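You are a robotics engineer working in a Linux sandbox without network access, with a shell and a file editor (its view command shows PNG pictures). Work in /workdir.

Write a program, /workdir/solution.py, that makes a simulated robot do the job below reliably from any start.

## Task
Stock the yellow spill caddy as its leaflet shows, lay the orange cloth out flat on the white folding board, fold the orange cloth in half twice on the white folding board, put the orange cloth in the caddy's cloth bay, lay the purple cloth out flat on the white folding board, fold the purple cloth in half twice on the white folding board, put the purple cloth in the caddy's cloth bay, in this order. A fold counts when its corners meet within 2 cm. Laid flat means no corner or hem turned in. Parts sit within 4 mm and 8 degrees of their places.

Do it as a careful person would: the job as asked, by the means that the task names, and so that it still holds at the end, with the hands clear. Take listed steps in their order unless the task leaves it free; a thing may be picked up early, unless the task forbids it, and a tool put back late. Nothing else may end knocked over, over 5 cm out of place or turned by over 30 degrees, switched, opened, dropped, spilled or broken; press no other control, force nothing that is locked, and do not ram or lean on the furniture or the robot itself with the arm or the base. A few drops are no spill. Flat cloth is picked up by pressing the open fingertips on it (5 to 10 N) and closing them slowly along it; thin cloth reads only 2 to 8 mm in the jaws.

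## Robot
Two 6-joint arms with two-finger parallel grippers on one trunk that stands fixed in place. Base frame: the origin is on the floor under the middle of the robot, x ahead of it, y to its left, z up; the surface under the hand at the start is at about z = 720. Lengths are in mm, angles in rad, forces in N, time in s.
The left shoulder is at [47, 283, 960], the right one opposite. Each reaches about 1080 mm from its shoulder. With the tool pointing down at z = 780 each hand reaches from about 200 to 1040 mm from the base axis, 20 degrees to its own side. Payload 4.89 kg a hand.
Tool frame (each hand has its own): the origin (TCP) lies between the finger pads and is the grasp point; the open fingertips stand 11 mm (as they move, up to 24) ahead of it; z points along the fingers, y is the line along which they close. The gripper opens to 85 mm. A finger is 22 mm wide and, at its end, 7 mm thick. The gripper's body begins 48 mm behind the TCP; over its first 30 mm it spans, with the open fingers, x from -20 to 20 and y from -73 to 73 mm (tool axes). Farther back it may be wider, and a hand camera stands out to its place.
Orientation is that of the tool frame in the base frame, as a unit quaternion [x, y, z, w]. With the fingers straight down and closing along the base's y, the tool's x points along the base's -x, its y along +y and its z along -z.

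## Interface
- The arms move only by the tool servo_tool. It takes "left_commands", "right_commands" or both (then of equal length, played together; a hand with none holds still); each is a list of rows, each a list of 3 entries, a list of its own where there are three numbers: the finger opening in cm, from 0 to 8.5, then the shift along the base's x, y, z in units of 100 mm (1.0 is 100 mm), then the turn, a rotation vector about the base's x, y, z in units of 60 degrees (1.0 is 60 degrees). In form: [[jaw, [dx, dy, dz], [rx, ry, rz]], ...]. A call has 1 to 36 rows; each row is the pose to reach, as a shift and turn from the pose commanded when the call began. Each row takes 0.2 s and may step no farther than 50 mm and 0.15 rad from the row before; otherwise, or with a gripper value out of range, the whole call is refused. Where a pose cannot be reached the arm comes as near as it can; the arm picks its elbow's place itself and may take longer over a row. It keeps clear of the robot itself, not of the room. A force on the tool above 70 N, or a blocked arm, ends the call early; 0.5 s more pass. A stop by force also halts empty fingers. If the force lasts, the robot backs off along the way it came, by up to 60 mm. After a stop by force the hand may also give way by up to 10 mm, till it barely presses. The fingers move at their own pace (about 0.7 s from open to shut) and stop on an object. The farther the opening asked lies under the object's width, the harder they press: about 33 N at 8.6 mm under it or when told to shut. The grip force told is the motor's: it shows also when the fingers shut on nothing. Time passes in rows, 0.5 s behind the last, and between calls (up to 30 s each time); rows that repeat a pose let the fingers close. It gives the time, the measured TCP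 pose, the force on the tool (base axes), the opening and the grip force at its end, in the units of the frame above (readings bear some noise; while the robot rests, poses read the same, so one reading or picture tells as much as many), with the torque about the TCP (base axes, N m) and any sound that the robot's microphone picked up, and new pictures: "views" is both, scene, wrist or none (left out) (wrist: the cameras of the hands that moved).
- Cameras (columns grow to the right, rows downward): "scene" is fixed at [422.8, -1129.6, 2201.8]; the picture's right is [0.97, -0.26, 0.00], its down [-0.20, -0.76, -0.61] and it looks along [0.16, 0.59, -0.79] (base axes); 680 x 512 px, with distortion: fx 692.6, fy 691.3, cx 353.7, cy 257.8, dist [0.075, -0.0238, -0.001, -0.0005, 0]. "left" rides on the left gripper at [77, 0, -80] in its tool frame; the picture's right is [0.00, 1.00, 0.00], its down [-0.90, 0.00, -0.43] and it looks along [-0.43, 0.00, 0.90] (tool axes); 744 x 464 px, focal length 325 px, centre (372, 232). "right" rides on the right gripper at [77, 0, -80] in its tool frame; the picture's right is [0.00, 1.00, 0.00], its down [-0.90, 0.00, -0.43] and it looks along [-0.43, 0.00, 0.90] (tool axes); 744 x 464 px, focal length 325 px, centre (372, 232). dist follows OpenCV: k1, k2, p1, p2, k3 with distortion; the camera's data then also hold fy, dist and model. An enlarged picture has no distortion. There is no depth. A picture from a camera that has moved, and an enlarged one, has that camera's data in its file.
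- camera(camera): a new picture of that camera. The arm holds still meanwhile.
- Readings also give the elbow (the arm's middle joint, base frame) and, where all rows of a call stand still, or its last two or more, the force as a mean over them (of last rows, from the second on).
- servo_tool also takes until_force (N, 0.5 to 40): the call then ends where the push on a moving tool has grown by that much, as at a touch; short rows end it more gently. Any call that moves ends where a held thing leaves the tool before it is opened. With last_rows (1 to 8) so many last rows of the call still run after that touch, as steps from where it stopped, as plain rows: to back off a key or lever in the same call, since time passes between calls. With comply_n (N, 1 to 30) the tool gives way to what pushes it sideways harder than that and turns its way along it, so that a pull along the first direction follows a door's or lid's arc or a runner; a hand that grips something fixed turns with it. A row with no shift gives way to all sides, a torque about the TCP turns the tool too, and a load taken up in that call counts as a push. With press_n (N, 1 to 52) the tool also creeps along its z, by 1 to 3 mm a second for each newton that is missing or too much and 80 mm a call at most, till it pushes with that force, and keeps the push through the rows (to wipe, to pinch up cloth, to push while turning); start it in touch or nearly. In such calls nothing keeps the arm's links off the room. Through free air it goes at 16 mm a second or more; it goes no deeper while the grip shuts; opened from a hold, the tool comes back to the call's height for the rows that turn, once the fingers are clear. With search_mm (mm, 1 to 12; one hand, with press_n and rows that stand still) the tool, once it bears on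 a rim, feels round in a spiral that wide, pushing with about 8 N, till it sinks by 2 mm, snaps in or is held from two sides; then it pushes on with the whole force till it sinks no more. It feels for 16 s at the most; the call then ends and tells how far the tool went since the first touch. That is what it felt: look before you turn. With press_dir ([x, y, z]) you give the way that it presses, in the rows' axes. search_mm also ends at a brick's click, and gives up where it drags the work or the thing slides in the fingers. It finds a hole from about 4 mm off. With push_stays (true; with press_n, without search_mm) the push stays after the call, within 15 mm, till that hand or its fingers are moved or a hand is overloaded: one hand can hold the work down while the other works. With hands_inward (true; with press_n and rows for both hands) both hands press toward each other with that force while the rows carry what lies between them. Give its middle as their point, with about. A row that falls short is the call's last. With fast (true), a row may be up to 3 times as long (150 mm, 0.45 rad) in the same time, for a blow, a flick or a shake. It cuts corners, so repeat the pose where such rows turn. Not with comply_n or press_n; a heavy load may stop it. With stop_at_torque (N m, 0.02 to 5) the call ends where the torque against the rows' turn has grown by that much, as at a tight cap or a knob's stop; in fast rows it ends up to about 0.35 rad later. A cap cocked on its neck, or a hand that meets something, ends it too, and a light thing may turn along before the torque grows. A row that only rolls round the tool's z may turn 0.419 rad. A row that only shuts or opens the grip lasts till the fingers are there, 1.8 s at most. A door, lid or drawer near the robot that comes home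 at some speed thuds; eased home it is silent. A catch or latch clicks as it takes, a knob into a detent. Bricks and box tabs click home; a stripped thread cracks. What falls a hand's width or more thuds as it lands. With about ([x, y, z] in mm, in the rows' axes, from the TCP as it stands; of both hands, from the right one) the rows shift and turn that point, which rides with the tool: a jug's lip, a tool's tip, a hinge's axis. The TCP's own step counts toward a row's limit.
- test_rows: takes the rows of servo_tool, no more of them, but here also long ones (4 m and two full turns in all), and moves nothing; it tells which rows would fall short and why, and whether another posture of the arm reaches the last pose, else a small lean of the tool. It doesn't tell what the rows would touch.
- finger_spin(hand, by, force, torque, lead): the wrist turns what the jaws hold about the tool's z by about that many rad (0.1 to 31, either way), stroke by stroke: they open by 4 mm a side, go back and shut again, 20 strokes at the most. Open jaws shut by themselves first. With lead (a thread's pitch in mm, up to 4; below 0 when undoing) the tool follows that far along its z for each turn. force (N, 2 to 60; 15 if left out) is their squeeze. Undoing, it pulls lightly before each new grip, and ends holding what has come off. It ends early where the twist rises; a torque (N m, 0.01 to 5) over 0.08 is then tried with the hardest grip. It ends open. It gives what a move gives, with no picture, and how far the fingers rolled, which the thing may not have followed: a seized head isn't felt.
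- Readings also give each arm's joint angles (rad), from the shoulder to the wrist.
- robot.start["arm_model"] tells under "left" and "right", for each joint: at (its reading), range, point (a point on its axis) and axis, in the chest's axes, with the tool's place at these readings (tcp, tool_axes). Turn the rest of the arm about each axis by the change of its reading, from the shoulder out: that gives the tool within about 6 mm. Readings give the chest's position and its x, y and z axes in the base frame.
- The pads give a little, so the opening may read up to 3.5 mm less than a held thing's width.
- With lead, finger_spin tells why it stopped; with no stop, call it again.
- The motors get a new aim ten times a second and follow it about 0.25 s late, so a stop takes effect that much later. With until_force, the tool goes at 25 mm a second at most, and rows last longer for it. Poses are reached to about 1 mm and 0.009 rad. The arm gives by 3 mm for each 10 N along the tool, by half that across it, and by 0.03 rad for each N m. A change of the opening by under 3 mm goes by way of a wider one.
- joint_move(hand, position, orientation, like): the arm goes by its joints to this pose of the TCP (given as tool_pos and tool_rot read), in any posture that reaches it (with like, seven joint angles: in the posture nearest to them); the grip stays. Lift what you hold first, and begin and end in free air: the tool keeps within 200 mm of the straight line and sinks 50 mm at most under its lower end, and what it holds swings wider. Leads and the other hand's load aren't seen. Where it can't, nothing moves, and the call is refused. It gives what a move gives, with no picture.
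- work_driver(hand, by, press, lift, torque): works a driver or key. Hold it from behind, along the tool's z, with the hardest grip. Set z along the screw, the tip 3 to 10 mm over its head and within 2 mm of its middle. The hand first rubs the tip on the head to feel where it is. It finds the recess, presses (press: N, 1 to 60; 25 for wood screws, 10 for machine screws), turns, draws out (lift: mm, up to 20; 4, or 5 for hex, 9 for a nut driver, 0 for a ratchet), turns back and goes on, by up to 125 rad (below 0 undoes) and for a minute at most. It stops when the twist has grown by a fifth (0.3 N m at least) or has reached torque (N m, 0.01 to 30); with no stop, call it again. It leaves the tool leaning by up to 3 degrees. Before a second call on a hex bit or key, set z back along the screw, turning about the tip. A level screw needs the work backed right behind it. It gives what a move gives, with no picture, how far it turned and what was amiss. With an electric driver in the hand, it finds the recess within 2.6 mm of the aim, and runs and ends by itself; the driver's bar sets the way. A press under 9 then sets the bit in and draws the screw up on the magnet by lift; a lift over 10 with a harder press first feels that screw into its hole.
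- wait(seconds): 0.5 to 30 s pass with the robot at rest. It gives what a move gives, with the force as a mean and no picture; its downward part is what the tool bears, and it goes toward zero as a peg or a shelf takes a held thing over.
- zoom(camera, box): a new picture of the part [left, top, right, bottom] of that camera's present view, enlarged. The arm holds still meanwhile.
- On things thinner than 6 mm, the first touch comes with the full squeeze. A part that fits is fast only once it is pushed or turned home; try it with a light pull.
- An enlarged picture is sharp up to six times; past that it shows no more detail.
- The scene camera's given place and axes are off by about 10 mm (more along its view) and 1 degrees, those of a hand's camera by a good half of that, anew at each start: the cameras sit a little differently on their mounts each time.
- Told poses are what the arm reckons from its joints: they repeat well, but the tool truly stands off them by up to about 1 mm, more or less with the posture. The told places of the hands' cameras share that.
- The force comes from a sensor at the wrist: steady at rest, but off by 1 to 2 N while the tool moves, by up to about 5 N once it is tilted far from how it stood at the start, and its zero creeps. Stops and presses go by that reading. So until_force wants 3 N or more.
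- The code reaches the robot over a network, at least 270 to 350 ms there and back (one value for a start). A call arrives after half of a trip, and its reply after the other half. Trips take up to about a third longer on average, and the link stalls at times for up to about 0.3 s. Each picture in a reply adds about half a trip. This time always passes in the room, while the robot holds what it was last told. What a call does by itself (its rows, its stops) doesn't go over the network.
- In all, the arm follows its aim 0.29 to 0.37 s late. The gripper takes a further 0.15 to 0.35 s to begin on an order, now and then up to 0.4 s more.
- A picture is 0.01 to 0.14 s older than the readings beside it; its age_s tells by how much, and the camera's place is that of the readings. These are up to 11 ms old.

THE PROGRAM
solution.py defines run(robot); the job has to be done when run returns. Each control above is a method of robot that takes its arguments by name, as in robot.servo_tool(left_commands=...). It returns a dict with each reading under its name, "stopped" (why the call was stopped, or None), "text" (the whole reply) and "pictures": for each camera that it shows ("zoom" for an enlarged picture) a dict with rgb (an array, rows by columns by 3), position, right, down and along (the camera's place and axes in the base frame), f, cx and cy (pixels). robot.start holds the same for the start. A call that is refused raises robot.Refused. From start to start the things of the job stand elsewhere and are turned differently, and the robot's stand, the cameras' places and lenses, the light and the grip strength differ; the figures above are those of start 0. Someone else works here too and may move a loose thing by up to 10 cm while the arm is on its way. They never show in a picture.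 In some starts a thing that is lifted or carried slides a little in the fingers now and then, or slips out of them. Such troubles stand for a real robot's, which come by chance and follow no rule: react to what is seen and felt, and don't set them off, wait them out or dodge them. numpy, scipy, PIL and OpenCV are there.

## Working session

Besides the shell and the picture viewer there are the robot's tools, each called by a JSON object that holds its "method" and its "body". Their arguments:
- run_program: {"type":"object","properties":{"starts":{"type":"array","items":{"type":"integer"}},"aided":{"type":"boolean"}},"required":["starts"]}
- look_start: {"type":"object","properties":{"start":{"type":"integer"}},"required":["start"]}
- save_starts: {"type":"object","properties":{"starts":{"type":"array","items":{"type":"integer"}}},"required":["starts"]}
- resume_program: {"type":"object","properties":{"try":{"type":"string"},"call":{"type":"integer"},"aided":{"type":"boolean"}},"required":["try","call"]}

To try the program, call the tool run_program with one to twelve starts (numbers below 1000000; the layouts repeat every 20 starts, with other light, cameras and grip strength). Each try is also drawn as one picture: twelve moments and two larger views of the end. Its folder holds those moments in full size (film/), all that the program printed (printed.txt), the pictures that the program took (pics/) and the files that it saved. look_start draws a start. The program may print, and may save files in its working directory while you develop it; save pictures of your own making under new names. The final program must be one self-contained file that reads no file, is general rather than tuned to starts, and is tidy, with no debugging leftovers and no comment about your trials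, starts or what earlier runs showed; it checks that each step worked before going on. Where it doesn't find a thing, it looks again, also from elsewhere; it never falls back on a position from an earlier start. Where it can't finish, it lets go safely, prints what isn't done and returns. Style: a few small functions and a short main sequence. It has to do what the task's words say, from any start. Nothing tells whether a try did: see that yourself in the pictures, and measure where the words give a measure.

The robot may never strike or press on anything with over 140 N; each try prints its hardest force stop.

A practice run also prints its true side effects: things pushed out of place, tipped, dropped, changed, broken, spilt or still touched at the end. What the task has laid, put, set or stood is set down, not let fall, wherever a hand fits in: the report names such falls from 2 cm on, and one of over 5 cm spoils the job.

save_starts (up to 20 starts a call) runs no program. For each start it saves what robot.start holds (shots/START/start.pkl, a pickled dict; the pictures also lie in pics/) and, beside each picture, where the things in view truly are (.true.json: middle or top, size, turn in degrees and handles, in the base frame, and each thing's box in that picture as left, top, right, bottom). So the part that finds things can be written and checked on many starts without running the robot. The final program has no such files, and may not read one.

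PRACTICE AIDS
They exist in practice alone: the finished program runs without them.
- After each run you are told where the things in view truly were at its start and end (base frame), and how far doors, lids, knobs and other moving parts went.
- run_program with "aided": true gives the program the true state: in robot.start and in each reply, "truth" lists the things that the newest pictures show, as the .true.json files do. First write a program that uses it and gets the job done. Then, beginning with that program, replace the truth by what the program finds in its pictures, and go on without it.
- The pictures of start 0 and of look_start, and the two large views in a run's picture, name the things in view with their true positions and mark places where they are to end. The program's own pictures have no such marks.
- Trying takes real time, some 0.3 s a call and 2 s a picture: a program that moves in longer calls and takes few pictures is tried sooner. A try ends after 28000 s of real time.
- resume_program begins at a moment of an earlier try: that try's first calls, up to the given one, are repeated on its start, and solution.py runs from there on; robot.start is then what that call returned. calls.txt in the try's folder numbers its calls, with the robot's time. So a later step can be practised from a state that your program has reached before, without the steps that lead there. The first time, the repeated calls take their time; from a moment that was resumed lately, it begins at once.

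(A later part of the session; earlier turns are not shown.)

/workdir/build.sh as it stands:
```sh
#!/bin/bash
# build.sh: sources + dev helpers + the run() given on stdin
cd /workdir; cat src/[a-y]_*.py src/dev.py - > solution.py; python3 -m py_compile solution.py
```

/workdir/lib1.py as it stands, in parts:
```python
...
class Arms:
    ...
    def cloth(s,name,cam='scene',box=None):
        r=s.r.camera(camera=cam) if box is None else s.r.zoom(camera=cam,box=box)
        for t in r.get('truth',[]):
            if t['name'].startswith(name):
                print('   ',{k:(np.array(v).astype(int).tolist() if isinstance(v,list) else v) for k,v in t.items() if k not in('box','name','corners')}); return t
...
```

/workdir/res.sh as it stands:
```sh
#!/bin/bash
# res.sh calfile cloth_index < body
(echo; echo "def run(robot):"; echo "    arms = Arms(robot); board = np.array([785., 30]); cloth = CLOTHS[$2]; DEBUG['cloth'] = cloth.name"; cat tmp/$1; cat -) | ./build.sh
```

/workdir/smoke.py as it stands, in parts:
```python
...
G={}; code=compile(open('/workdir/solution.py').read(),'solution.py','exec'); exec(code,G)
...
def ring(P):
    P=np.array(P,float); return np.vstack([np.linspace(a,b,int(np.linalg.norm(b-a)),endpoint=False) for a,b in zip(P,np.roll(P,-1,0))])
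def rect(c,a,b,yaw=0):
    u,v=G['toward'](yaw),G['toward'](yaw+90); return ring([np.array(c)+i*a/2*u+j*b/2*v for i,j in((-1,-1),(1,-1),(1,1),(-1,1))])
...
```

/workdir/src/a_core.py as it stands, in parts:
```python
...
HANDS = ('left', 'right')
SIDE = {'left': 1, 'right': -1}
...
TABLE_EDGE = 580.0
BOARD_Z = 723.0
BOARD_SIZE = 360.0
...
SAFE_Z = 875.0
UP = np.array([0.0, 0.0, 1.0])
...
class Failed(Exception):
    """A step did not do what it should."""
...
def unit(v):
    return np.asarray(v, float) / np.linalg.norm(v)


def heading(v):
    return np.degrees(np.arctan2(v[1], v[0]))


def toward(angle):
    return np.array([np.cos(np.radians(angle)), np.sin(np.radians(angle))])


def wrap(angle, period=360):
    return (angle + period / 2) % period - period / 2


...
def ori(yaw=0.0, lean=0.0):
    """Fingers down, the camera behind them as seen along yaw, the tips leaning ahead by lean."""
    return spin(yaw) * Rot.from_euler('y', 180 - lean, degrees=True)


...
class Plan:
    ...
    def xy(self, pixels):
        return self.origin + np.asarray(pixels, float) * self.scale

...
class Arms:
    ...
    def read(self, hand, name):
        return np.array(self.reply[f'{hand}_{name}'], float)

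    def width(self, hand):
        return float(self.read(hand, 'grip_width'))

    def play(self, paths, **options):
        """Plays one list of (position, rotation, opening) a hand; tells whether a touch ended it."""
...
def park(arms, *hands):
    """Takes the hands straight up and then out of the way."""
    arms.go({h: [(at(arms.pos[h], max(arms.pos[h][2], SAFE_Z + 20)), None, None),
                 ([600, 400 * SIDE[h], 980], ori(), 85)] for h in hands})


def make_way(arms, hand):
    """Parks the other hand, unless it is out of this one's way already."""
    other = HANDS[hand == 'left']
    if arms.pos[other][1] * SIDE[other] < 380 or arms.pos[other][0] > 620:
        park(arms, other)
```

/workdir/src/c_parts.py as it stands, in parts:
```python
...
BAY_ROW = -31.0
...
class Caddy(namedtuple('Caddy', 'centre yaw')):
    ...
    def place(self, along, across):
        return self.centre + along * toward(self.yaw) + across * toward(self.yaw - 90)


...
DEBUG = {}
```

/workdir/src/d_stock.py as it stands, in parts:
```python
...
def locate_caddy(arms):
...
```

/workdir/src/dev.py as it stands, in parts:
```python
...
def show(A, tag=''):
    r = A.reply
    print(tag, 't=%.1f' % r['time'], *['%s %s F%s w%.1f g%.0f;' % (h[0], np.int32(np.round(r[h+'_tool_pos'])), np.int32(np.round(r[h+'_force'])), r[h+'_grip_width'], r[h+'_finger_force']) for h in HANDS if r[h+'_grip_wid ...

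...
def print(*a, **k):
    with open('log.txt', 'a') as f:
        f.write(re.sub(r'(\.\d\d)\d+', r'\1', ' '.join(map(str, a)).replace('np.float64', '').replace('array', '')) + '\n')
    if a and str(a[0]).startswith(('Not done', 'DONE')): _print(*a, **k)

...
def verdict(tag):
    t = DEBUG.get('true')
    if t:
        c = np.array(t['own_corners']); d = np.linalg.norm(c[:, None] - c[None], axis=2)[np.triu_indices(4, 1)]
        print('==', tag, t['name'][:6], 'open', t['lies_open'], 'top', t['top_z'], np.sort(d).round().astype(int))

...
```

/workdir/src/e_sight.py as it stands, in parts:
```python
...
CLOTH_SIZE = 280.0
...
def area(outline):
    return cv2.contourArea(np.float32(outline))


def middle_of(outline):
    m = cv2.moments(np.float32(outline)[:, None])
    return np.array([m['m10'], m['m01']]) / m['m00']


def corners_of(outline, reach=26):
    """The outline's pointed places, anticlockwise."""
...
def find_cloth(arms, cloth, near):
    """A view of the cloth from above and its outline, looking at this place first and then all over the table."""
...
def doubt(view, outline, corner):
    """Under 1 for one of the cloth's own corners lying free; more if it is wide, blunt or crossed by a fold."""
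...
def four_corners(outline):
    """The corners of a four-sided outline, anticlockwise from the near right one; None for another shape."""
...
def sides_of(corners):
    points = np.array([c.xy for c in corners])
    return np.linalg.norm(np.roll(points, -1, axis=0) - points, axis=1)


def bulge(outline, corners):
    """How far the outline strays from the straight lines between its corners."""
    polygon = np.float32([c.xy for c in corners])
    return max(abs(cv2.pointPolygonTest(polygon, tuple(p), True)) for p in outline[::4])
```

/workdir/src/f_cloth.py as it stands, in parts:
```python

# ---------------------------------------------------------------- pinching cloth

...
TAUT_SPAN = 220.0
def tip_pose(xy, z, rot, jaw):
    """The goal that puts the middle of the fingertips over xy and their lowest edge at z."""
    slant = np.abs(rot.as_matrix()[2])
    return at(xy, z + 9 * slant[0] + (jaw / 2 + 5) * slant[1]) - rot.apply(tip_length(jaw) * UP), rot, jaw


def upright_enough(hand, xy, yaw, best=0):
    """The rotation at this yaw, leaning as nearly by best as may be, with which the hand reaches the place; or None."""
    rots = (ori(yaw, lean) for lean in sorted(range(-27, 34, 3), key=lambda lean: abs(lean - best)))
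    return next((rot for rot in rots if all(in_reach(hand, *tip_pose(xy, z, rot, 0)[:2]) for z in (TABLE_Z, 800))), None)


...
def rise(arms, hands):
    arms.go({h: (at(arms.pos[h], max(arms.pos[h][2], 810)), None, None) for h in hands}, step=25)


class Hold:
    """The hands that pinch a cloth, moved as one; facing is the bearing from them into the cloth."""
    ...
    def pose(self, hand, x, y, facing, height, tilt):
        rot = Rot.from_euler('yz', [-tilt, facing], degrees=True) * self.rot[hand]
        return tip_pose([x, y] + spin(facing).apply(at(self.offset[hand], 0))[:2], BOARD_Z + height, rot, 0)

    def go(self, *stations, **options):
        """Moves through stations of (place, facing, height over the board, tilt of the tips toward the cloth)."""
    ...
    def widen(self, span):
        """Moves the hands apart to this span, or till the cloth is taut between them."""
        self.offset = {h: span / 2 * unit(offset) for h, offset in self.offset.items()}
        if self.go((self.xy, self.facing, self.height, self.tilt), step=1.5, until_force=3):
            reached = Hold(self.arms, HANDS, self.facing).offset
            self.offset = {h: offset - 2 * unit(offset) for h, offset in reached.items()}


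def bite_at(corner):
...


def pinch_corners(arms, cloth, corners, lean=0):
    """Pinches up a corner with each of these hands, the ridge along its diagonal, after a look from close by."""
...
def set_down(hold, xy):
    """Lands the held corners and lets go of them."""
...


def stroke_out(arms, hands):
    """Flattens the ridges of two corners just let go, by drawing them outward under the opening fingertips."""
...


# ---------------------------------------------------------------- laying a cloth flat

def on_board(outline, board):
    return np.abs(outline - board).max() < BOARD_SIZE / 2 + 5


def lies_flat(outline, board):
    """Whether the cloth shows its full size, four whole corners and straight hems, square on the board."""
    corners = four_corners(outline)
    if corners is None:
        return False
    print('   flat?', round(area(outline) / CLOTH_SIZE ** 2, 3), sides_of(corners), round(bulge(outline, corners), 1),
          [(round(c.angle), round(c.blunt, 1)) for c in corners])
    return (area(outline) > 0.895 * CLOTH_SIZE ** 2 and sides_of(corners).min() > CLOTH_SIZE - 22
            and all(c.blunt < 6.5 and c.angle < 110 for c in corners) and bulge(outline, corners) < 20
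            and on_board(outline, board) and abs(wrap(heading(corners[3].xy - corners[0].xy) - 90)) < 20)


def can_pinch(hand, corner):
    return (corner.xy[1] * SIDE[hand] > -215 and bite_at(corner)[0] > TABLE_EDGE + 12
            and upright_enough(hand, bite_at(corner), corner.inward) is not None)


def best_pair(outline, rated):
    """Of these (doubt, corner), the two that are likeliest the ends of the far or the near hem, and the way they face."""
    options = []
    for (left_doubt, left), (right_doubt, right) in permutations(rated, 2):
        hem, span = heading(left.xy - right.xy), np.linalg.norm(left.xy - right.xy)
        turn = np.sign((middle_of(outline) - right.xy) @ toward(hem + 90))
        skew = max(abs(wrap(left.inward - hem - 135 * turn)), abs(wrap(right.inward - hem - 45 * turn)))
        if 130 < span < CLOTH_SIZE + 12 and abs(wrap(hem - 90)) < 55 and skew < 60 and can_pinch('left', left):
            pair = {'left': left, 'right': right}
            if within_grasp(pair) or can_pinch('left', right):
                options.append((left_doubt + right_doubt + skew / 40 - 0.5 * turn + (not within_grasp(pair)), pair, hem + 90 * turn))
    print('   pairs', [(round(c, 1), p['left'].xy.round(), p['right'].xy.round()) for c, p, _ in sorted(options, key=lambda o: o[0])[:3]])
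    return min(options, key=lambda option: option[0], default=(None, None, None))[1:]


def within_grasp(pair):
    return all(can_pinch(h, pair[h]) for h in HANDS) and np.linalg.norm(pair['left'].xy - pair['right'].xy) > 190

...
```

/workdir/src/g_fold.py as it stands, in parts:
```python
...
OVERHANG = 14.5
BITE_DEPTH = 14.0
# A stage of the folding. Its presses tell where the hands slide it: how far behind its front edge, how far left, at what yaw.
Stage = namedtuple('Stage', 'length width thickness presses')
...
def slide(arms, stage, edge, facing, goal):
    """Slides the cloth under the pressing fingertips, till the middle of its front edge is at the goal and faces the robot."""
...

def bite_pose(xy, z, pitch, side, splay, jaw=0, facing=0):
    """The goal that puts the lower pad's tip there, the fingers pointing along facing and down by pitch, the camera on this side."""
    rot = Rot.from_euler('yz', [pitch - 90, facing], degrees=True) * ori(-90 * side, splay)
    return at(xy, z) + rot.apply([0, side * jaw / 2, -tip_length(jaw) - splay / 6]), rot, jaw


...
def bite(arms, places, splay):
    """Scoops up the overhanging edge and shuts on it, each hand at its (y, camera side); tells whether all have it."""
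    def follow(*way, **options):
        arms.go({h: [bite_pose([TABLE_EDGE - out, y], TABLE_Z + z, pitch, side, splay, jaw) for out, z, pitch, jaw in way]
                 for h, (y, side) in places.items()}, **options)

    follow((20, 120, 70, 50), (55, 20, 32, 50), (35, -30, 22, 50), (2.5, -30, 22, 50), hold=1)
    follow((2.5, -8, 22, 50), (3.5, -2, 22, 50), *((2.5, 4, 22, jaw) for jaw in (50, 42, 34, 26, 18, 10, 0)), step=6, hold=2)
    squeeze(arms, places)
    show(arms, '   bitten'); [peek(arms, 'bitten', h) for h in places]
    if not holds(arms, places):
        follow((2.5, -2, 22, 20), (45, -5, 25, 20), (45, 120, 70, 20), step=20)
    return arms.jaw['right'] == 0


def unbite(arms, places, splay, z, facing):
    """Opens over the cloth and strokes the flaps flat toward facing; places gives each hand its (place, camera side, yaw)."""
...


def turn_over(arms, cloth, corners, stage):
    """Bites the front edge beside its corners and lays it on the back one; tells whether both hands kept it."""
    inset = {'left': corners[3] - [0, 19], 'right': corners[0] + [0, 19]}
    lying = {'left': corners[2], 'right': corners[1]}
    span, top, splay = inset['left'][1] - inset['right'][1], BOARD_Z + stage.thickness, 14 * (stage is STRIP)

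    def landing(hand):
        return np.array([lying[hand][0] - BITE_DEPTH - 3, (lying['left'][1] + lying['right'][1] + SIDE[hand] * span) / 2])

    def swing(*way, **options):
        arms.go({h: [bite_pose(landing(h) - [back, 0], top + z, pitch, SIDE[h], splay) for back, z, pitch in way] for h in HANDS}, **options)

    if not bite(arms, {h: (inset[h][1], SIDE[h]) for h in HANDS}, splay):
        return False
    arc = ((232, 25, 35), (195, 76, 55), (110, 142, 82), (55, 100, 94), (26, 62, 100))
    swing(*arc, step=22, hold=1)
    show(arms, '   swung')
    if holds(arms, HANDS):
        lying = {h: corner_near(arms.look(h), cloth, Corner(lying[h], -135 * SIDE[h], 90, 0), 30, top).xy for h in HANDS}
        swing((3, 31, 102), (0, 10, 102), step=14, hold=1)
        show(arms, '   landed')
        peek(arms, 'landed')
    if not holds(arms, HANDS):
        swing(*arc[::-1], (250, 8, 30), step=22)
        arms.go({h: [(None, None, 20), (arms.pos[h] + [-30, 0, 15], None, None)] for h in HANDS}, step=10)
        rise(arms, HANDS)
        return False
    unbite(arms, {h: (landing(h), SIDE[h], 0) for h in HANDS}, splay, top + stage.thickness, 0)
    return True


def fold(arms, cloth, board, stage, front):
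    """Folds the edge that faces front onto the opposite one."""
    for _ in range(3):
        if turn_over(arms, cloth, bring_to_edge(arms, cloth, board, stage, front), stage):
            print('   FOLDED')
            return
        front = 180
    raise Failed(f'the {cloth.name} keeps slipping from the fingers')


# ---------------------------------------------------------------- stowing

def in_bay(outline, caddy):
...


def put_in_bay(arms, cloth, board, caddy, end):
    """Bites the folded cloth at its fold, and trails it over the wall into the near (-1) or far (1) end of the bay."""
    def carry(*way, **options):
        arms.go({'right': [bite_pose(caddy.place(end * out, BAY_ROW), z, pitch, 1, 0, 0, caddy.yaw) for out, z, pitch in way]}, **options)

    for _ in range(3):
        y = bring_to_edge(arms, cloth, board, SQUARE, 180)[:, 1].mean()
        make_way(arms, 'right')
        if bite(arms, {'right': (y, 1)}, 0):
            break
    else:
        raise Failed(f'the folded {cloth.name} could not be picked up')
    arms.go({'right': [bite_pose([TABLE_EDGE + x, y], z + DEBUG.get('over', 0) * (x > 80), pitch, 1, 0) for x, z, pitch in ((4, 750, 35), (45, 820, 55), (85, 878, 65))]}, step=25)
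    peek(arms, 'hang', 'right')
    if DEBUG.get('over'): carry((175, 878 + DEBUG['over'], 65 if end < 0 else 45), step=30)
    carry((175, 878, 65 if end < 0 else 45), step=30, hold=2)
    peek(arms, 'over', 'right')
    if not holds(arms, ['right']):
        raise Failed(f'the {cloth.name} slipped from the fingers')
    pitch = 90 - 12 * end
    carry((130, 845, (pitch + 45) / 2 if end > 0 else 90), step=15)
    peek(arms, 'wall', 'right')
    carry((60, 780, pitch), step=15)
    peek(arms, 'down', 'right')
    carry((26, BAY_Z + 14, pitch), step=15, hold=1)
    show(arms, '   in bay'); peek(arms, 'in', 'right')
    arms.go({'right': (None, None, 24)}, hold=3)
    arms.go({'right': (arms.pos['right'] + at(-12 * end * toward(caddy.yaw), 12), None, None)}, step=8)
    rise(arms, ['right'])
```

View /workdir/tmp/m.png

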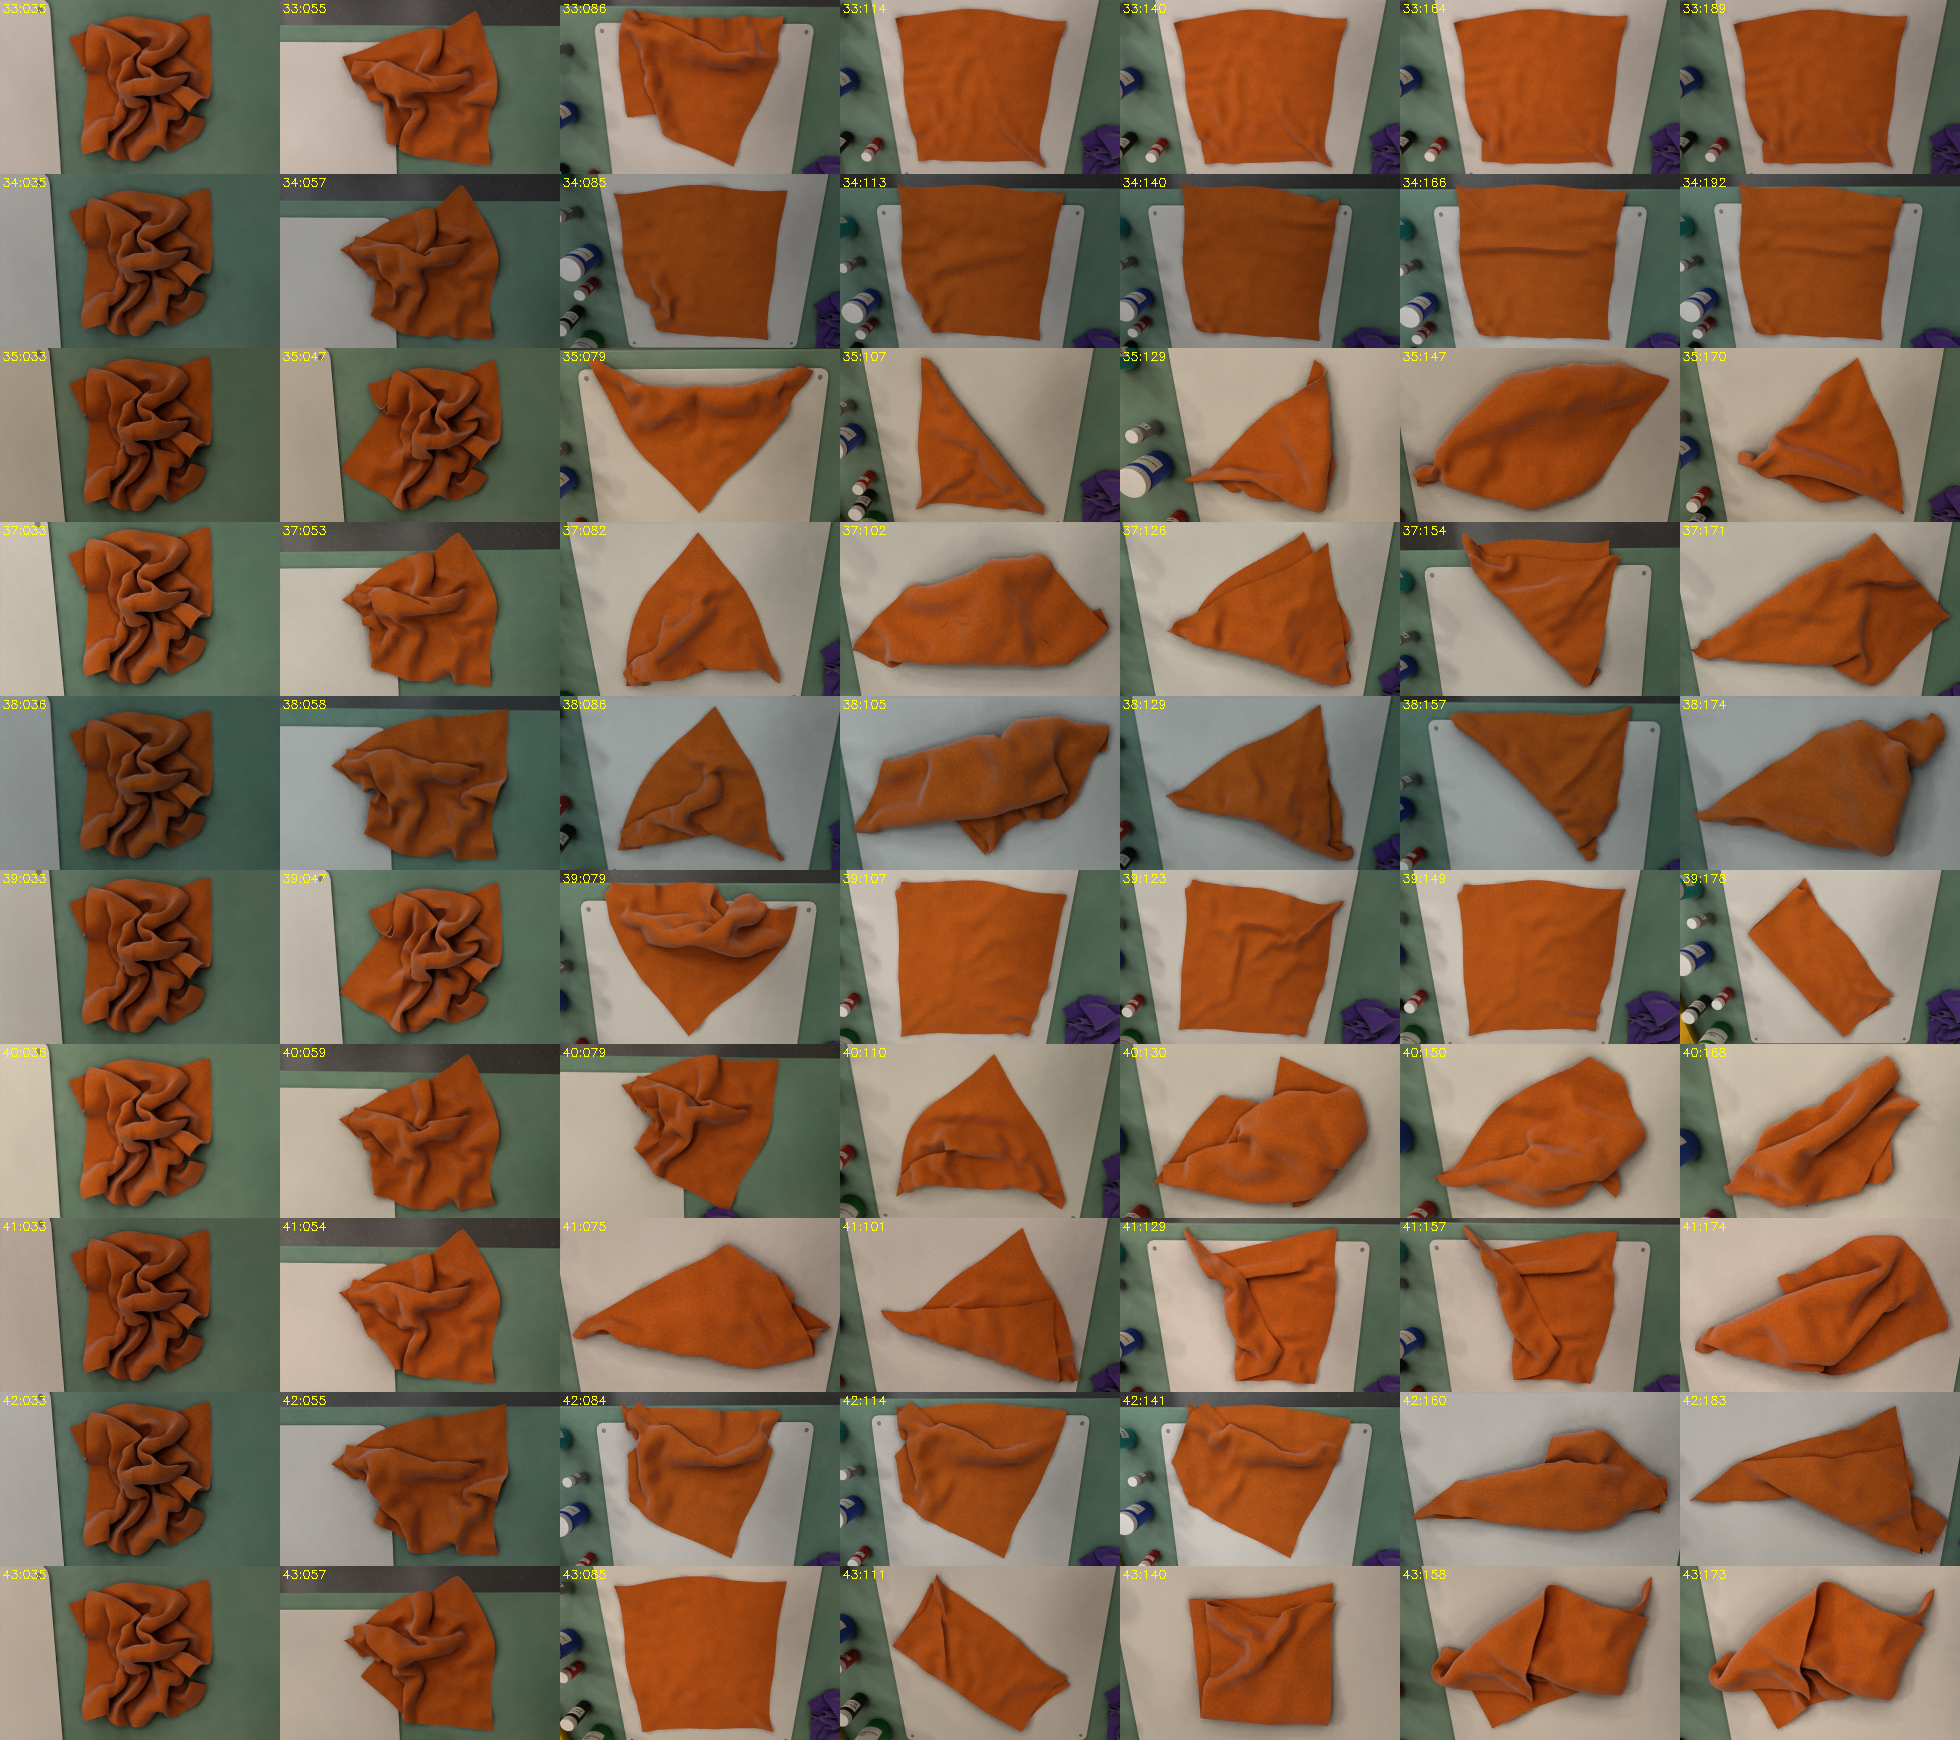

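```bash
cd /workdir && cp -r src old/src_0450 && python3 - <<'E'
p='src/f_cloth.py'; s=open(p).read()
i=s.index("# ---------------------------------------------------------------- laying a cloth flat")
head=s[:i]
head=head.replace("# ---------------------------------------------------------------- pinching cloth","# ---------------------------------------------------------------- pinching and sliding cloth")
head+='''def slide(arms, presses, thickness, *way):
    """Slides the cloth under the pressing fingertips along a way of (x, y, facing), from which presses gives each hand its (ahead, left, yaw, lean)."""
    def poses(x, y, facing, z):
        return {h: tip_pose([x, y] + ahead * toward(facing) + left * toward(facing + 90), z, ori(facing + yaw, lean), 72)
                for h, (ahead, left, yaw, lean) in presses.items()}

    if len(presses) == 1:
        make_way(arms, *presses)
    press, level = {'press_n': 3, 'press_dir': [0, 0, -1]}, BOARD_Z + thickness
    arms.go({h: [poses(*way[0], z)[h] for z in (SAFE_Z - 20, BOARD_Z + 40, level)] for h in presses})
    arms.go({h: (None, None, None) for h in presses}, hold=4, **press)
    show(arms, '   press')
    for start, end in zip(way, way[1:]):
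        sunk = {h: (arms.pos[h] - poses(*start, level)[h][0]) * UP for h in presses}
        states = np.linspace(start, end, 2 + int(np.linalg.norm(np.subtract(end, start) * [1, 1, 2]) / 13))
        path = [poses(*state, level) for state in [*states[1:], end]]
        arms.play({h: [(pose[h][0] + sunk[h], *pose[h][1:]) for pose in path] for h in presses}, **press)
        show(arms, '   slid')
    rise(arms, presses)


'''
tail='''# ---------------------------------------------------------------- laying a cloth flat

# Two corners that seem to end one hem, named by the hands that take them once that hem is the far one.
Pair = namedtuple('Pair', 'left right')


def on_board(outline, board):
    return np.abs(outline - board).max() < BOARD_SIZE / 2


def lies_flat(outline):
    """Whether the cloth shows its full size, four whole corners and straight hems."""
    corners = four_corners(outline)
    if corners is None:
        return False
    print('   flat?', round(area(outline) / CLOTH_SIZE ** 2, 3), sides_of(corners), round(bulge(outline, corners), 1),
          [(round(c.angle), round(c.blunt, 1)) for c in corners])
    return (area(outline) > 0.895 * CLOTH_SIZE ** 2 and sides_of(corners).min() > CLOTH_SIZE - 22 and bulge(outline, corners) < 20
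            and all(c.angle < 70 or c.angle < 110 and c.blunt < 6.5 for c in corners))


def can_pinch(hand, corner):
    return (corner.xy[1] * SIDE[hand] > -215 and bite_at(corner)[0] > TABLE_EDGE + 12
            and upright_enough(hand, bite_at(corner), corner.inward) is not None)


def hem_of(pair):
    return pair.left.xy - pair.right.xy


def within_grasp(pair):
    return abs(wrap(heading(hem_of(pair)) - 90)) < 40 and all(map(can_pinch, HANDS, pair))


def best_pair(outline, rated, at_hand):
    """The likeliest pair of these (doubt, corner), or None; one that is within grasp already is preferred by at_hand."""
    hull = cv2.convexHull(np.float32(outline))[:, 0]
    way = np.cumsum(np.linalg.norm(hull - np.roll(hull, 1, axis=0), axis=1))
    options = []
    for (left_doubt, left), (right_doubt, right) in permutations(rated, 2):
        pair = Pair(left, right)
        arc = np.subtract(*(way[np.linalg.norm(hull - c.xy, axis=1).argmin()] for c in pair)) % way[-1]
        span, hem = np.linalg.norm(hem_of(pair)), heading(hem_of(pair))
        skew = max(abs(wrap(left.inward - hem - 135)), abs(wrap(right.inward - hem - 45)))
        if 130 < span < CLOTH_SIZE + 12 and arc < min(CLOTH_SIZE + 25, 0.37 * way[-1]) and skew < 60:
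            options.append((left_doubt + right_doubt + skew / 40 + abs(arc - span) / 30 - at_hand * within_grasp(pair), pair))
    print('   pairs', [(round(c, 1), p.left.xy.round(), p.right.xy.round()) for c, p in sorted(options, key=lambda o: o[0])[:3]])
    return min(options, key=lambda option: option[0], default=(None, None))[1]


def turn_heap(arms, outline, turn, board):
    """Slides the cloth onto the board, keeping to the near side of the table, and turns it there."""
    (x, y), goal = middle_of(outline), board - [25, 0]
    print('   TURN', round(turn))
    bend = (goal[0], y, 0) if x > goal[0] else (x, goal[1], 0)
    slide(arms, {'left' if y > -140 else 'right': (0, 0, -turn / 2, 0)}, 8, (x, y, 0), bend, (*goal, 0), (*goal, turn))


def fetch(arms, cloth, corner, other, board):
    """With the left hand, draws a corner away from the other end of its hem and toward the board."""
    print('   FETCH')
    make_way(arms, 'left')
    pinch_corners(arms, cloth, {'left': corner})
    hold = Hold(arms, ['left'], corner.inward)
    way = heading(other.xy - board + [110, 0] if np.linalg.norm(other.xy - board) > 250 else other.xy - corner.xy)
    goal = other.xy - (CLOTH_SIZE - 35) * toward(way)
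    hold.go((hold.xy, hold.facing, 25, 0), (goal, way + wrap(corner.inward - way) / 2, 25, 0), step=20)
    set_down(hold, goal)
    rise(arms, ['left'])


def spread(arms, cloth, pair, board):
    """Holds the cloth taut by its far corners, lets it hang past the table's edge and draws it over that onto the board."""
    pinch_corners(arms, cloth, pair._asdict())
    hold = Hold(arms, HANDS, heading(hem_of(pair)) + 90)
    print('   SPREAD far')
    hold.rot = {h: ori(45 * SIDE[h]) for h in HANDS}
    hold.go((hold.xy + 10 * toward(hold.facing), hold.facing, 70, 0), ((hold.xy + board) / 2 - [70, 0], 180, 220, 0),
            (board - [100, 0], 180, 320, 0))
    hold.widen(TAUT_SPAN)
    hold.go(*((board + [x, 0], 180, z, 0) for x, z in ((-250, 290), (-250, 120), (-170, 70), (90, 20))), step=28)
    set_down(hold, board + [112, 0])
    stroke_out(arms, HANDS)


def trail(hold, board):
    """Lays a cloth that one hand holds across the board, and lets go."""
    tilt = -22 if 'left' in hold.rot else -10
    hold.go((hold.xy, hold.facing, max(250, hold.height), 0), ((hold.xy + board + [-60, 170]) / 2, wrap(hold.facing) / 2 + 50, 330, 0),
            (board + [-60, 170], 100, 370, 0), (board + [-20, -60], 100, 70, tilt), step=30)
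    set_down(hold, board + [0, -150])
    rise(hold.arms, list(hold.rot))


def drag(arms, cloth, hand, corner, board):
    """Hangs the cloth by a corner, so that its folds fall out, and trails it over the board."""
    print('   DRAG', hand, corner)
    make_way(arms, hand)
    pinch_corners(arms, cloth, {hand: corner})
    trail(Hold(arms, [hand], corner.inward), board)


def open_out(arms, cloth, view, outline, board, history):
    """Makes one move toward laying the cloth flat; history lists the moves so far, each with the area that showed before it."""
    rng = np.random.default_rng(int(arms.reply['time']))
    rated = [(doubt(view, outline, corner) + rng.uniform(0, 0.4), corner) for corner in corners_of(outline)]
    print('   rated', round(area(outline) / CLOTH_SIZE ** 2, 2), [(round(d, 1), c.xy.round()) for d, c in rated])
    moves = [move for move, _ in history]
    since_drag = history[max([0] + [i + 1 for i, move in enumerate(moves) if move is drag]):]
    stuck = area(outline) < 0.75 * CLOTH_SIZE ** 2 and sum(before > 0.92 * area(outline) and move is not turn_heap for move, before in since_drag) > 1
    pair = None if stuck else best_pair(outline, [r for r in rated if r[0] < 6], 0.5 + 2 * moves[-2:].count(turn_heap))
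    loose = [(doubted + 2 * (np.linalg.norm(corner.xy - board + [0, 170]) < 40) - SIDE[hand] * corner.xy[1] / 1000, hand, corner)
             for (doubted, corner), hand in product(rated, HANDS) if can_pinch(hand, corner)]
    ends = sorted(pair or (), key=lambda corner: (not can_pinch('left', corner), corner.xy[1]))
    if pair is None and loose:
        move, details = drag, (cloth, *min(loose, key=lambda option: option[0])[1:])
    elif pair is None:
        move, details = turn_heap, (outline, 60)
    elif np.linalg.norm(hem_of(pair)) < 190 and can_pinch('left', ends[0]):
        move, details = fetch, (cloth, *ends)
    elif within_grasp(pair):
        move, details = spread, (cloth, pair)
    else:
        move, details = turn_heap, (outline, wrap(90 - heading(hem_of(pair))))
    history.append((move, area(outline)))
    move(arms, *details, board)


def let_go(arms, board):
    """Ends a failed move: a cloth that still hangs from a hand is laid on the board, and the hands are parked."""
    holding = [h for h in HANDS if arms.jaw[h] == 0 and arms.width(h) > 0.4 and (arms.pos[h][2] > 810 or arms.pos[h][0] < 600)][:1]
    free = [h for h in HANDS if h not in holding]
    arms.go({h: (None, None, max(30, arms.jaw[h])) for h in free}, hold=2)
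    park(arms, *free)
    for h in holding:
        trail(Hold(arms, [h], heading(arms.rot[h].apply([-1, 0, 0]))), board)
        park(arms, h)
'''
open(p,'w').write(head+tail)

p='src/g_fold.py'; s=open(p).read()
a=s.index("# A stage of the folding"); b=s.index("def bite_pose")
s=s[:a]+'''# A stage of the folding, its length counted from the edge that is bitten; the presses are those of slide, about its middle.
Stage = namedtuple('Stage', 'length width thickness presses')
FLAT = Stage(278, 278, 2, {'left': (-39, 95, -90, 0), 'right': (-39, -95, 90, 0)})
STRIP = Stage(278, 140, 4, {'left': (81, 0, -180, 15), 'right': (-79, 0, 0, 15)})
SQUARE = Stage(140, 140, 7, {'right': (0, 0, 0, 0)})


def rectangle(outline, stage):
    """The corners, anticlockwise from the right end of the edge to be bitten, if the outline fits the stage; else None."""
    corners = four_corners(outline)
    if corners is None:
        return None
    crosswise = stage is STRIP and sides_of(corners)[0] < sides_of(corners)[1]
    corners = corners[crosswise:] + corners[:crosswise]
    short = [stage.length, stage.width] * 2 - sides_of(corners)
    droop = 14 * (outline[:, 0].min() < TABLE_EDGE)
    print('   rectangle?', sides_of(corners), round(bulge(outline, corners), 1), round(area(outline) / stage.length / stage.width, 3))
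    fits = short.min() > -16 and short.max() < 20 + droop and bulge(outline, corners) < 20
    return np.array([c.xy for c in corners]) if fits else None


def slide_to(arms, corners, stage, goal):
    """Slides the cloth till the middle of the edge to be bitten is at the goal and faces the robot."""
    facing = wrap(heading(corners[3] - corners[0]) - 90)
    middle = corners[[0, 3]].mean(axis=0) + stage.length / 2 * toward(facing)
    slide(arms, stage.presses, stage.thickness, (*middle, facing), (*(goal + [stage.length / 2, 0]), 0))


def bring_to_edge(arms, cloth, corners, stage, board):
    """Slides the cloth till the edge to be bitten hangs just over the table's edge; gives its corners there."""
    goal, lengths = np.array([TABLE_EDGE - OVERHANG, board[1]]), stage.length
    for _ in range(5):
        sides = corners[[1, 2]] - corners[[0, 3]]
        if corners[:, 0].min() > TABLE_EDGE:
            lengths = np.linalg.norm(sides, axis=1)[:, None]
        corners[[0, 3]] = corners[[1, 2]] - lengths * unit(sides.sum(axis=0))
        print('   front', corners[[0, 3]].ravel())
        if np.abs(corners[[0, 3], 0] - goal[0]).max() < 3 and abs(corners[[0, 3], 1].mean() - goal[1]) < 30:
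            return corners
        slide_to(arms, corners, stage, goal)
        corners = rectangle(find_cloth(arms, cloth, goal + [stage.length / 2, 0])[1], stage)
        verdict('edge')
        if corners is None:
            raise Failed(f'the {cloth.name} has lost its shape')
    raise Failed(f"the {cloth.name} could not be slid to the table's edge")


'''+s[b:]
a=s.index("def fold(");b=s.index("# ---------------------------------------------------------------- stowing")
s=s[:a]+s[b:]
s=s.replace('''def turn_over(arms, cloth, corners, stage):
    """Bites the front edge beside its corners and lays it on the back one; tells whether both hands kept it."""''','''def fold(arms, cloth, corners, stage):
    """Bites the overhanging edge beside its corners and lays it on the opposite one; lays it back if a hand loses it."""''')
s=s.replace('''    if not bite(arms, {h: (inset[h][1], SIDE[h]) for h in HANDS}, splay):
        return False
''','''    bite(arms, {h: (inset[h][1], SIDE[h]) for h in HANDS}, splay)
''')
s=s.replace('''        rise(arms, HANDS)
        return False
    unbite(arms, {h: (landing(h), SIDE[h], 0) for h in HANDS}, splay, top + stage.thickness, 0)
    return True
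''','''        raise Failed(f'the {cloth.name} slipped from the fingers')
    unbite(arms, {h: (landing(h), SIDE[h], 0) for h in HANDS}, splay, top + stage.thickness + 2, 0)
    print('   FOLDED')
''')
s=s.replace('''each hand at its (y, camera side); tells whether all have it."""''','''each hand at its (y, camera side)."""''')
s=s.replace('''step=20)
    return arms.jaw['right'] == 0
''','''step=20)
        raise Failed('the edge of the cloth was missed')
''')
s=s.replace("def put_in_bay(arms, cloth, board, caddy, end):","def put_in_bay(arms, cloth, corners, caddy, end):")
a=s.index("    for _ in range(3):\n        y = bring_to_edge"); b=s.index("    arms.go({'right': [bite_pose([TABLE_EDGE + x, y]")
s=s[:a]+'''    y = corners[:, 1].mean()
    make_way(arms, 'right')
    bite(arms, {'right': (y, 1)}, 0)
    print('   CARRY')
'''+s[b:]
s+='''

def stow_cloth(arms, cloth, board, end):
    """Looks at the cloth again and again, each time making the next move that it is ready for."""
    near, history, stage, caddy = [800, 320], [], None, None
    for _ in range(50):
        if arms.reply['time'] > DEBUG.get('cap', 1e9): raise Failed('time cap')
        try:
            view, outline = find_cloth(arms, cloth, near)
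            near = board
            verdict('seen %d' % (stage.thickness if stage else 0))
            if stage in (STRIP, SQUARE) and (corners := rectangle(outline, SQUARE)) is not None:
                stage, caddy = SQUARE, locate_caddy(arms) if caddy is None else caddy
                if in_bay(outline, caddy):
                    return
                corners = bring_to_edge(arms, cloth, corners, SQUARE, board)
                caddy = locate_caddy(arms)
                put_in_bay(arms, cloth, corners, caddy, end)
                near = caddy.place(80 * end, BAY_ROW)
            elif stage in (FLAT, STRIP) and (corners := rectangle(outline, STRIP)) is not None:
                stage = STRIP
                fold(arms, cloth, bring_to_edge(arms, cloth, corners, STRIP, board), STRIP)
            elif lies_flat(outline) and (corners := rectangle(outline, FLAT)) is not None:
                if on_board(outline, board):
                    stage = FLAT
                    fold(arms, cloth, bring_to_edge(arms, cloth, corners, FLAT, board), FLAT)
                else:
                    print('   CENTRE')
                    slide_to(arms, corners, FLAT, board - [FLAT.length / 2, 0])
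            else:
                stage = None
                open_out(arms, cloth, view, outline, board, history)
        except Failed as trouble:
            print('TROUBLE', cloth.name, trouble, arms.reply['time'])
            let_go(arms, board)
    raise Failed(f'the {cloth.name} is not folded in the bay')
'''
open(p,'w').write(s)
E
cat > tmp/seq.sh <<'E'
#!/bin/bash
for d in /workdir/runs/$1_start*; do echo -n "${d##*start}: "; awk '/^VARIANT/{printf "v%s ", $2} /^CADDY/{printf "stocked(%d) ", $NF} /^== seen/{ if ($3>0) printf "%s[%s %s %s %s %s %s] ", $6,$9,$10,$11,$12,$13,$14; else printf "%s ", $6} /DRAG/{printf "D "} /FETCH/{printf "fe "} /TURN/{printf "T%s ", $2} /CENTRE/{printf "C "} /SPREAD/{printf "S "} /FOLDED/{printf "FOLD "} /CARRY/{printf "BAY "} /^DONE/{printf "DONE(%d) ", $4} /TROUBLE/{printf "! "}' <(sed 's/\[ */[/; /^== seen/s/[][]//g' $d/log.txt); echo; done
E
grep -n "zoom" runs/057_start37/calls.txt | head -3; grep CAL runs/057_start37/log.txt
```

```text
26:26 51.9 s zoom
42:42 82.6 s zoom
64:64 136.5 s zoom
CAL [784.8  30. ] {'left': ([-0. , -4.1,  0.6,  0.2,  0. ,  0.4]), 'right': ([-2.3, -3. , -7.1,  0.2,  0.2,  0.4])} {'left': ([1.1, 1.1, 1.2], dtype=float32), 'right': ([1.2, 1.2, 1.3], dtype=float32)}
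```

```bash
cd /workdir && cat > tmp/cal37.txt <<'E'
    arms.mount['left'] = np.array([-0. , -4.1,  0.6,  0.2,  0. ,  0.4]); arms.gain['left'] = np.array([1.1, 1.12, 1.2])
    arms.mount['right'] = np.array([-2.3, -3. , -7.1,  0.2,  0.2,  0.4]); arms.gain['right'] = np.array([1.2, 1.2, 1.3])
E
cat > tmp/t4.txt <<'E'
    DEBUG.update(over=85, cap=170)
    try:
        stow_cloth(arms, cloth, board, 1)
    except (Failed, robot.Refused) as e:
        print('FAILED', e)
    find_cloth(arms, cloth, board)
E
cat > tmp/script.py <<'E'
seq=[ring([[621,398],[640,230],[700,200],[790,245],[800,330],[745,402]]),ring([[590,340],[690,110],[780,190],[850,250],[840,380]]),ring([[650,130],[640,0],[700,-100],[880,-100],[870,160]]),
rect([790,88],275,275,10),rect([790,28],275,275),rect([703,28],275,275),rect([765,30],138,277),rect([704,30],277,138),rect([765,30],138,138),rect([634.5,30],138,138),rect([970,-368],138,138,-2)]
seq+=[seq[-8].copy()]+[s.copy() for s in seq[-7:-1]]+[rect([810,-363],138,138,-2)]
def fc(arms,*a):
    if not seq: G['DEBUG']['cap']=0; return None,rect([810,-363],138,138,-2)
    return None,seq.pop(0)
G['find_cloth']=fc
G['corner_near']=lambda view,cloth,c,*w: c._replace()
G['doubt']=lambda v,o,c: max(c.angle-90,0)/15
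G['calibrate']=lambda *a: np.array([785.,30])
G['stock_caddy']=G['locate_caddy']=lambda *a: G['Caddy'](np.array([891.,-396]),-2.)
E
sed 's/cap=170/cap=1700/' tmp/t4.txt | ./res.sh cal37.txt 0; python3 smoke.py; grep -v "moved\|press\|rubbed\|peek" tmp/log.txt | cut -c1-150; ./res.sh cal37.txt 0 < tmp/t4.txt
```

```text
   flat? 0.35 [150.7 163.3 124.1 169.1] 35.8 [(123, (0.0)), (123, (0.0)), (126, (0.0)), (85, (0.0))]
   rated 0.36 [(0.3, ([621., 398.])), ((2.3), ([640., 230.])), ((2.5), ([700., 200.])), ((2.2), ([790., 245.])), ((2.7), ([745., 402.]))]
   pairs [((3.0), ([640., 230.]), ([621., 398.])), ((5.5), ([790., 245.]), ([640., 230.])), ((5.5), ([745., 402.]), ([790., 245.]))]
   FETCH
   pinched t=13.7 l [666 248 755] F[0 0 0] w2.4 g30; 
   flat? 0.53 [212.6 130.4 253.2 250.8] 0.9 [(72, (0.0)), (126, (0.0)), (85, (0.0)), (76, (0.0))]
   rated 0.53 [(0.1, ([590., 340.])), (0.2, ([690., 110.])), ((2.5), ([850., 250.])), (0.2, ([840., 380.]))]
   pairs [((0.5), ([590., 340.]), ([840., 380.])), ((0.5), ([690., 110.]), ([590., 340.])), ((3.1), ([850., 250.]), ([690., 110.]))]
   TURN -99
   slid t=29.8 l [730  30 746] F[0 0 0] w72.0 g0; 
   slid t=31.5 l [760  30 746] F[0 0 0] w72.0 g0; 
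   slid t=35.8 l [760  30 746] F[0 0 0] w72.0 g0; 
   flat? 0.68 [180.  260.2 222.  235.4] 36.8 [(121, (0.0)), (88, (0.0)), (84, (0.0)), (102, (0.0))]
   rated 0.69 [((1.1), ([650., 130.])), ((2.3), ([ 700., -100.])), (0.0, ([ 880., -100.])), (0.3, ([870., 160.]))]
   pairs [((-2.1), ([870., 160.]), ([ 880., -100.])), ((1.5), ([650., 130.]), ([870., 160.])), ((2.7), ([ 880., -100.]), ([ 700., -100.]))]
   pinched t=51.9 l [852 127 755] F[0 0 0] w2.4 g30; r [859 -69 755] F[0 0 0] w2.4 g30; 
   SPREAD far
   flat? 0.96 [275. 275. 275. 275.] 0.0 [(90, (0.0)), (90, (0.0)), (90, (0.0)), (90, (0.0))]
   rectangle? [275. 275. 275. 275.] 0.0 0.97
   CENTRE
   slid t=81.1 l [746 125 740] F[0 0 0] w72.0 g0; r [746 -65 740] F[0 0 0] w72.0 g0; 
   flat? 0.96 [275. 275. 275. 275.] 0.0 [(90, (0.0)), (90, (0.0)), (90, (0.0)), (90, (0.0))]
   rectangle? [275. 275. 275. 275.] 0.0 0.97
   front [ 652.5 -109.5  652.5  165.5]
   slid t=89.1 l [666 125 740] F[0 0 0] w72.0 g0; r [666 -65 740] F[0 0 0] w72.0 g0; 
   rectangle? [275. 275. 275. 275.] 0.0 0.97
   front [ 565.5 -109.5  565.5  165.5]
   bitten t=98.2 l [555 146 733] F[0 0 0] w2.4 g30; r [555 -90 733] F[0 0 0] w2.4 g30; 
   swung t=103.1 l [802 146 811] F[0 0 0] w2.4 g30; r [802 -90 811] F[0 0 0] w2.4 g30; 
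   landed t=105.2 l [828 146 758] F[0 0 0] w2.4 g30; r [828 -90 758] F[0 0 0] w2.4 g30; 
   FOLDEDTraceback (most recent call last):
  File "/workdir/smoke.py", line 41, in <module>
    m=Mock(); G['run'](m); print('smoke ok',round(m.r['time']),sorted(m.warn))
              ~~~~~~~~^^^
  File "solution.py", line 1440, in run
    stow_cloth(arms, cloth, board, 1)
    ~~~~~~~~~~^^^^^^^^^^^^^^^^^^^^^^^
  File "solution.py", line 1380, in stow_cloth
    elif stage in (FLAT, STRIP) and (corners := rectangle(outline, STRIP)) is not None:
                                                ~~~~~~~~~^^^^^^^^^^^^^^^^
  File "solution.py", line 1233, in rectangle
    corners = corners[crosswise:] + corners[:crosswise]
              ~~~~~~~^^^^^^^^^^^^
TypeError: slice indices must be integers or None or have an __index__ method
```

```bash
cd /workdir && sed -i 's/crosswise = stage is STRIP and sides_of(corners)\[0\] < sides_of(corners)\[1\]/crosswise = int(stage is STRIP and sides_of(corners)[0] < sides_of(corners)[1])/' src/g_fold.py; sed 's/cap=170/cap=1700/' tmp/t4.txt | ./res.sh cal37.txt 0; python3 smoke.py; grep -v "moved\|press\|rubbed\|peek" tmp/log.txt | cut -c1-150 | tail -14; ./res.sh cal37.txt 0 < tmp/t4.txt
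```

```text
smoke ok 186 []
   front [565.5 -39.  565.5  99. ]
   bitten t=129.4 l [554  86 734] F[0 0 0] w2.4 g30; r [554 -26 734] F[0 0 0] w2.4 g30; 
   swung t=134.3 l [804  86 814] F[0 0 0] w2.4 g30; r [804 -26 814] F[0 0 0] w2.4 g30; 
   landed t=136.4 l [831  86 762] F[0 0 0] w2.4 g30; r [831 -26 762] F[0 0 0] w2.4 g30; 
   FOLDED
   rectangle? [138. 138. 138. 138.] 0.0 0.97
   front [696. -39. 696.  99.]
   slid t=154.8 r [636  30 745] F[0 0 0] w72.0 g0; 
   rectangle? [138. 138. 138. 138.] 0.0 0.97
   front [565.5 -39.  565.5  99. ]
   bitten t=166.1 r [555  30 733] F[0 0 0] w2.4 g30; 
   CARRY
   in bay t=181.9 r [ 913 -366  761] F[0 0 0] w2.4 g30; 
   rectangle? [138. 138. 138. 138.] 0.0 0.97
```

{"method": "resume_program", "body": {"try": "057_start37", "call": 42, "aided": true}}

```text
start 37: the program ran to its end; ended at 191 s after 51 calls; force stops 0; side effects: none; picture: runs/068_start37/film.png
truly, at the start (base frame, mm): spill caddy middle [845.0, -399.0, 735.0], turned -94.0 degrees; granule shaker middle [961.0, -219.0, 772.0], turned -86.0 degrees; degreaser bottle middle [763.0, -206.0, 767.0], turned -96.0 degrees; glove tube middle [624.0, -186.0, 762.0], turned -99.0 degrees; waste bag tube middle [887.0, -226.0, 762.0], turned -79.0 degrees; test strip tube middle [833.0, -216.0, 755.0], turned -88.0 degrees; bag tie tube middle [711.0, -185.0, 757.0], turned -98.0 degrees; orange cloth middle [704.0, 321.0, 736.0], its own corners [[745.0, 402.0, 721.0], [621.0, 398.0, 721.0], [648.0, 230.0, 724.0], [787.0, 245.0, 747.0]], 34% lying open; white folding board top [785.0, 30.0, 723.0], turned -90.0 degrees; caddy's cloth bay top [847.0, -368.0, 724.0], turned -94.0 degrees; purple cloth middle [919.0, 318.0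, 733.0], its own corners [[958.0, 425.0, 732.0], [866.0, 414.0, 721.0], [864.0, 229.0, 721.0], [1009.0, 255.0, 721.0]], 34% lying open; lab towel middle [150.0, -918.0, 903.0], its own corners [[-17.0, -804.0, 901.0], [-15.0, -809.0, 903.0], [-9.0, -808.0, 904.0], [-4.0, -808.0, 906.0]], 27% lying open
truly, at the end (base frame, mm): spill caddy middle [845.0, -399.0, 735.0], turned -94.0 degrees; granule shaker middle [961.0, -219.0, 772.0], turned -86.0 degrees; degreaser bottle middle [763.0, -206.0, 767.0], turned -96.0 degrees; glove tube middle [624.0, -186.0, 762.0], turned -99.0 degrees; waste bag tube middle [887.0, -226.0, 762.0], turned -79.0 degrees; test strip tube middle [833.0, -216.0, 755.0], turned -88.0 degrees; bag tie tube middle [711.0, -185.0, 757.0], turned -98.0 degrees; orange cloth middle [794.0, 21.0, 725.0], its own corners [[659.0, -133.0, 724.0], [933.0, -102.0, 725.0], [923.0, 164.0, 738.0], [654.0, 148.0, 724.0]], 98% lying open; white folding board top [785.0, 30.0, 723.0], turned -90.0 degrees; caddy's cloth bay top [847.0, -368.0, 724.0], turned -94.0 degrees; purple cloth middle [919.0, 318.0, 733.0], its own corners [[958.0, 425.0, 732.0], [866.0, 414.0, 721.0], [864.0, 229.0, 721.0], [1009.0, 255.0, 721.0]], 34% lying open
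```

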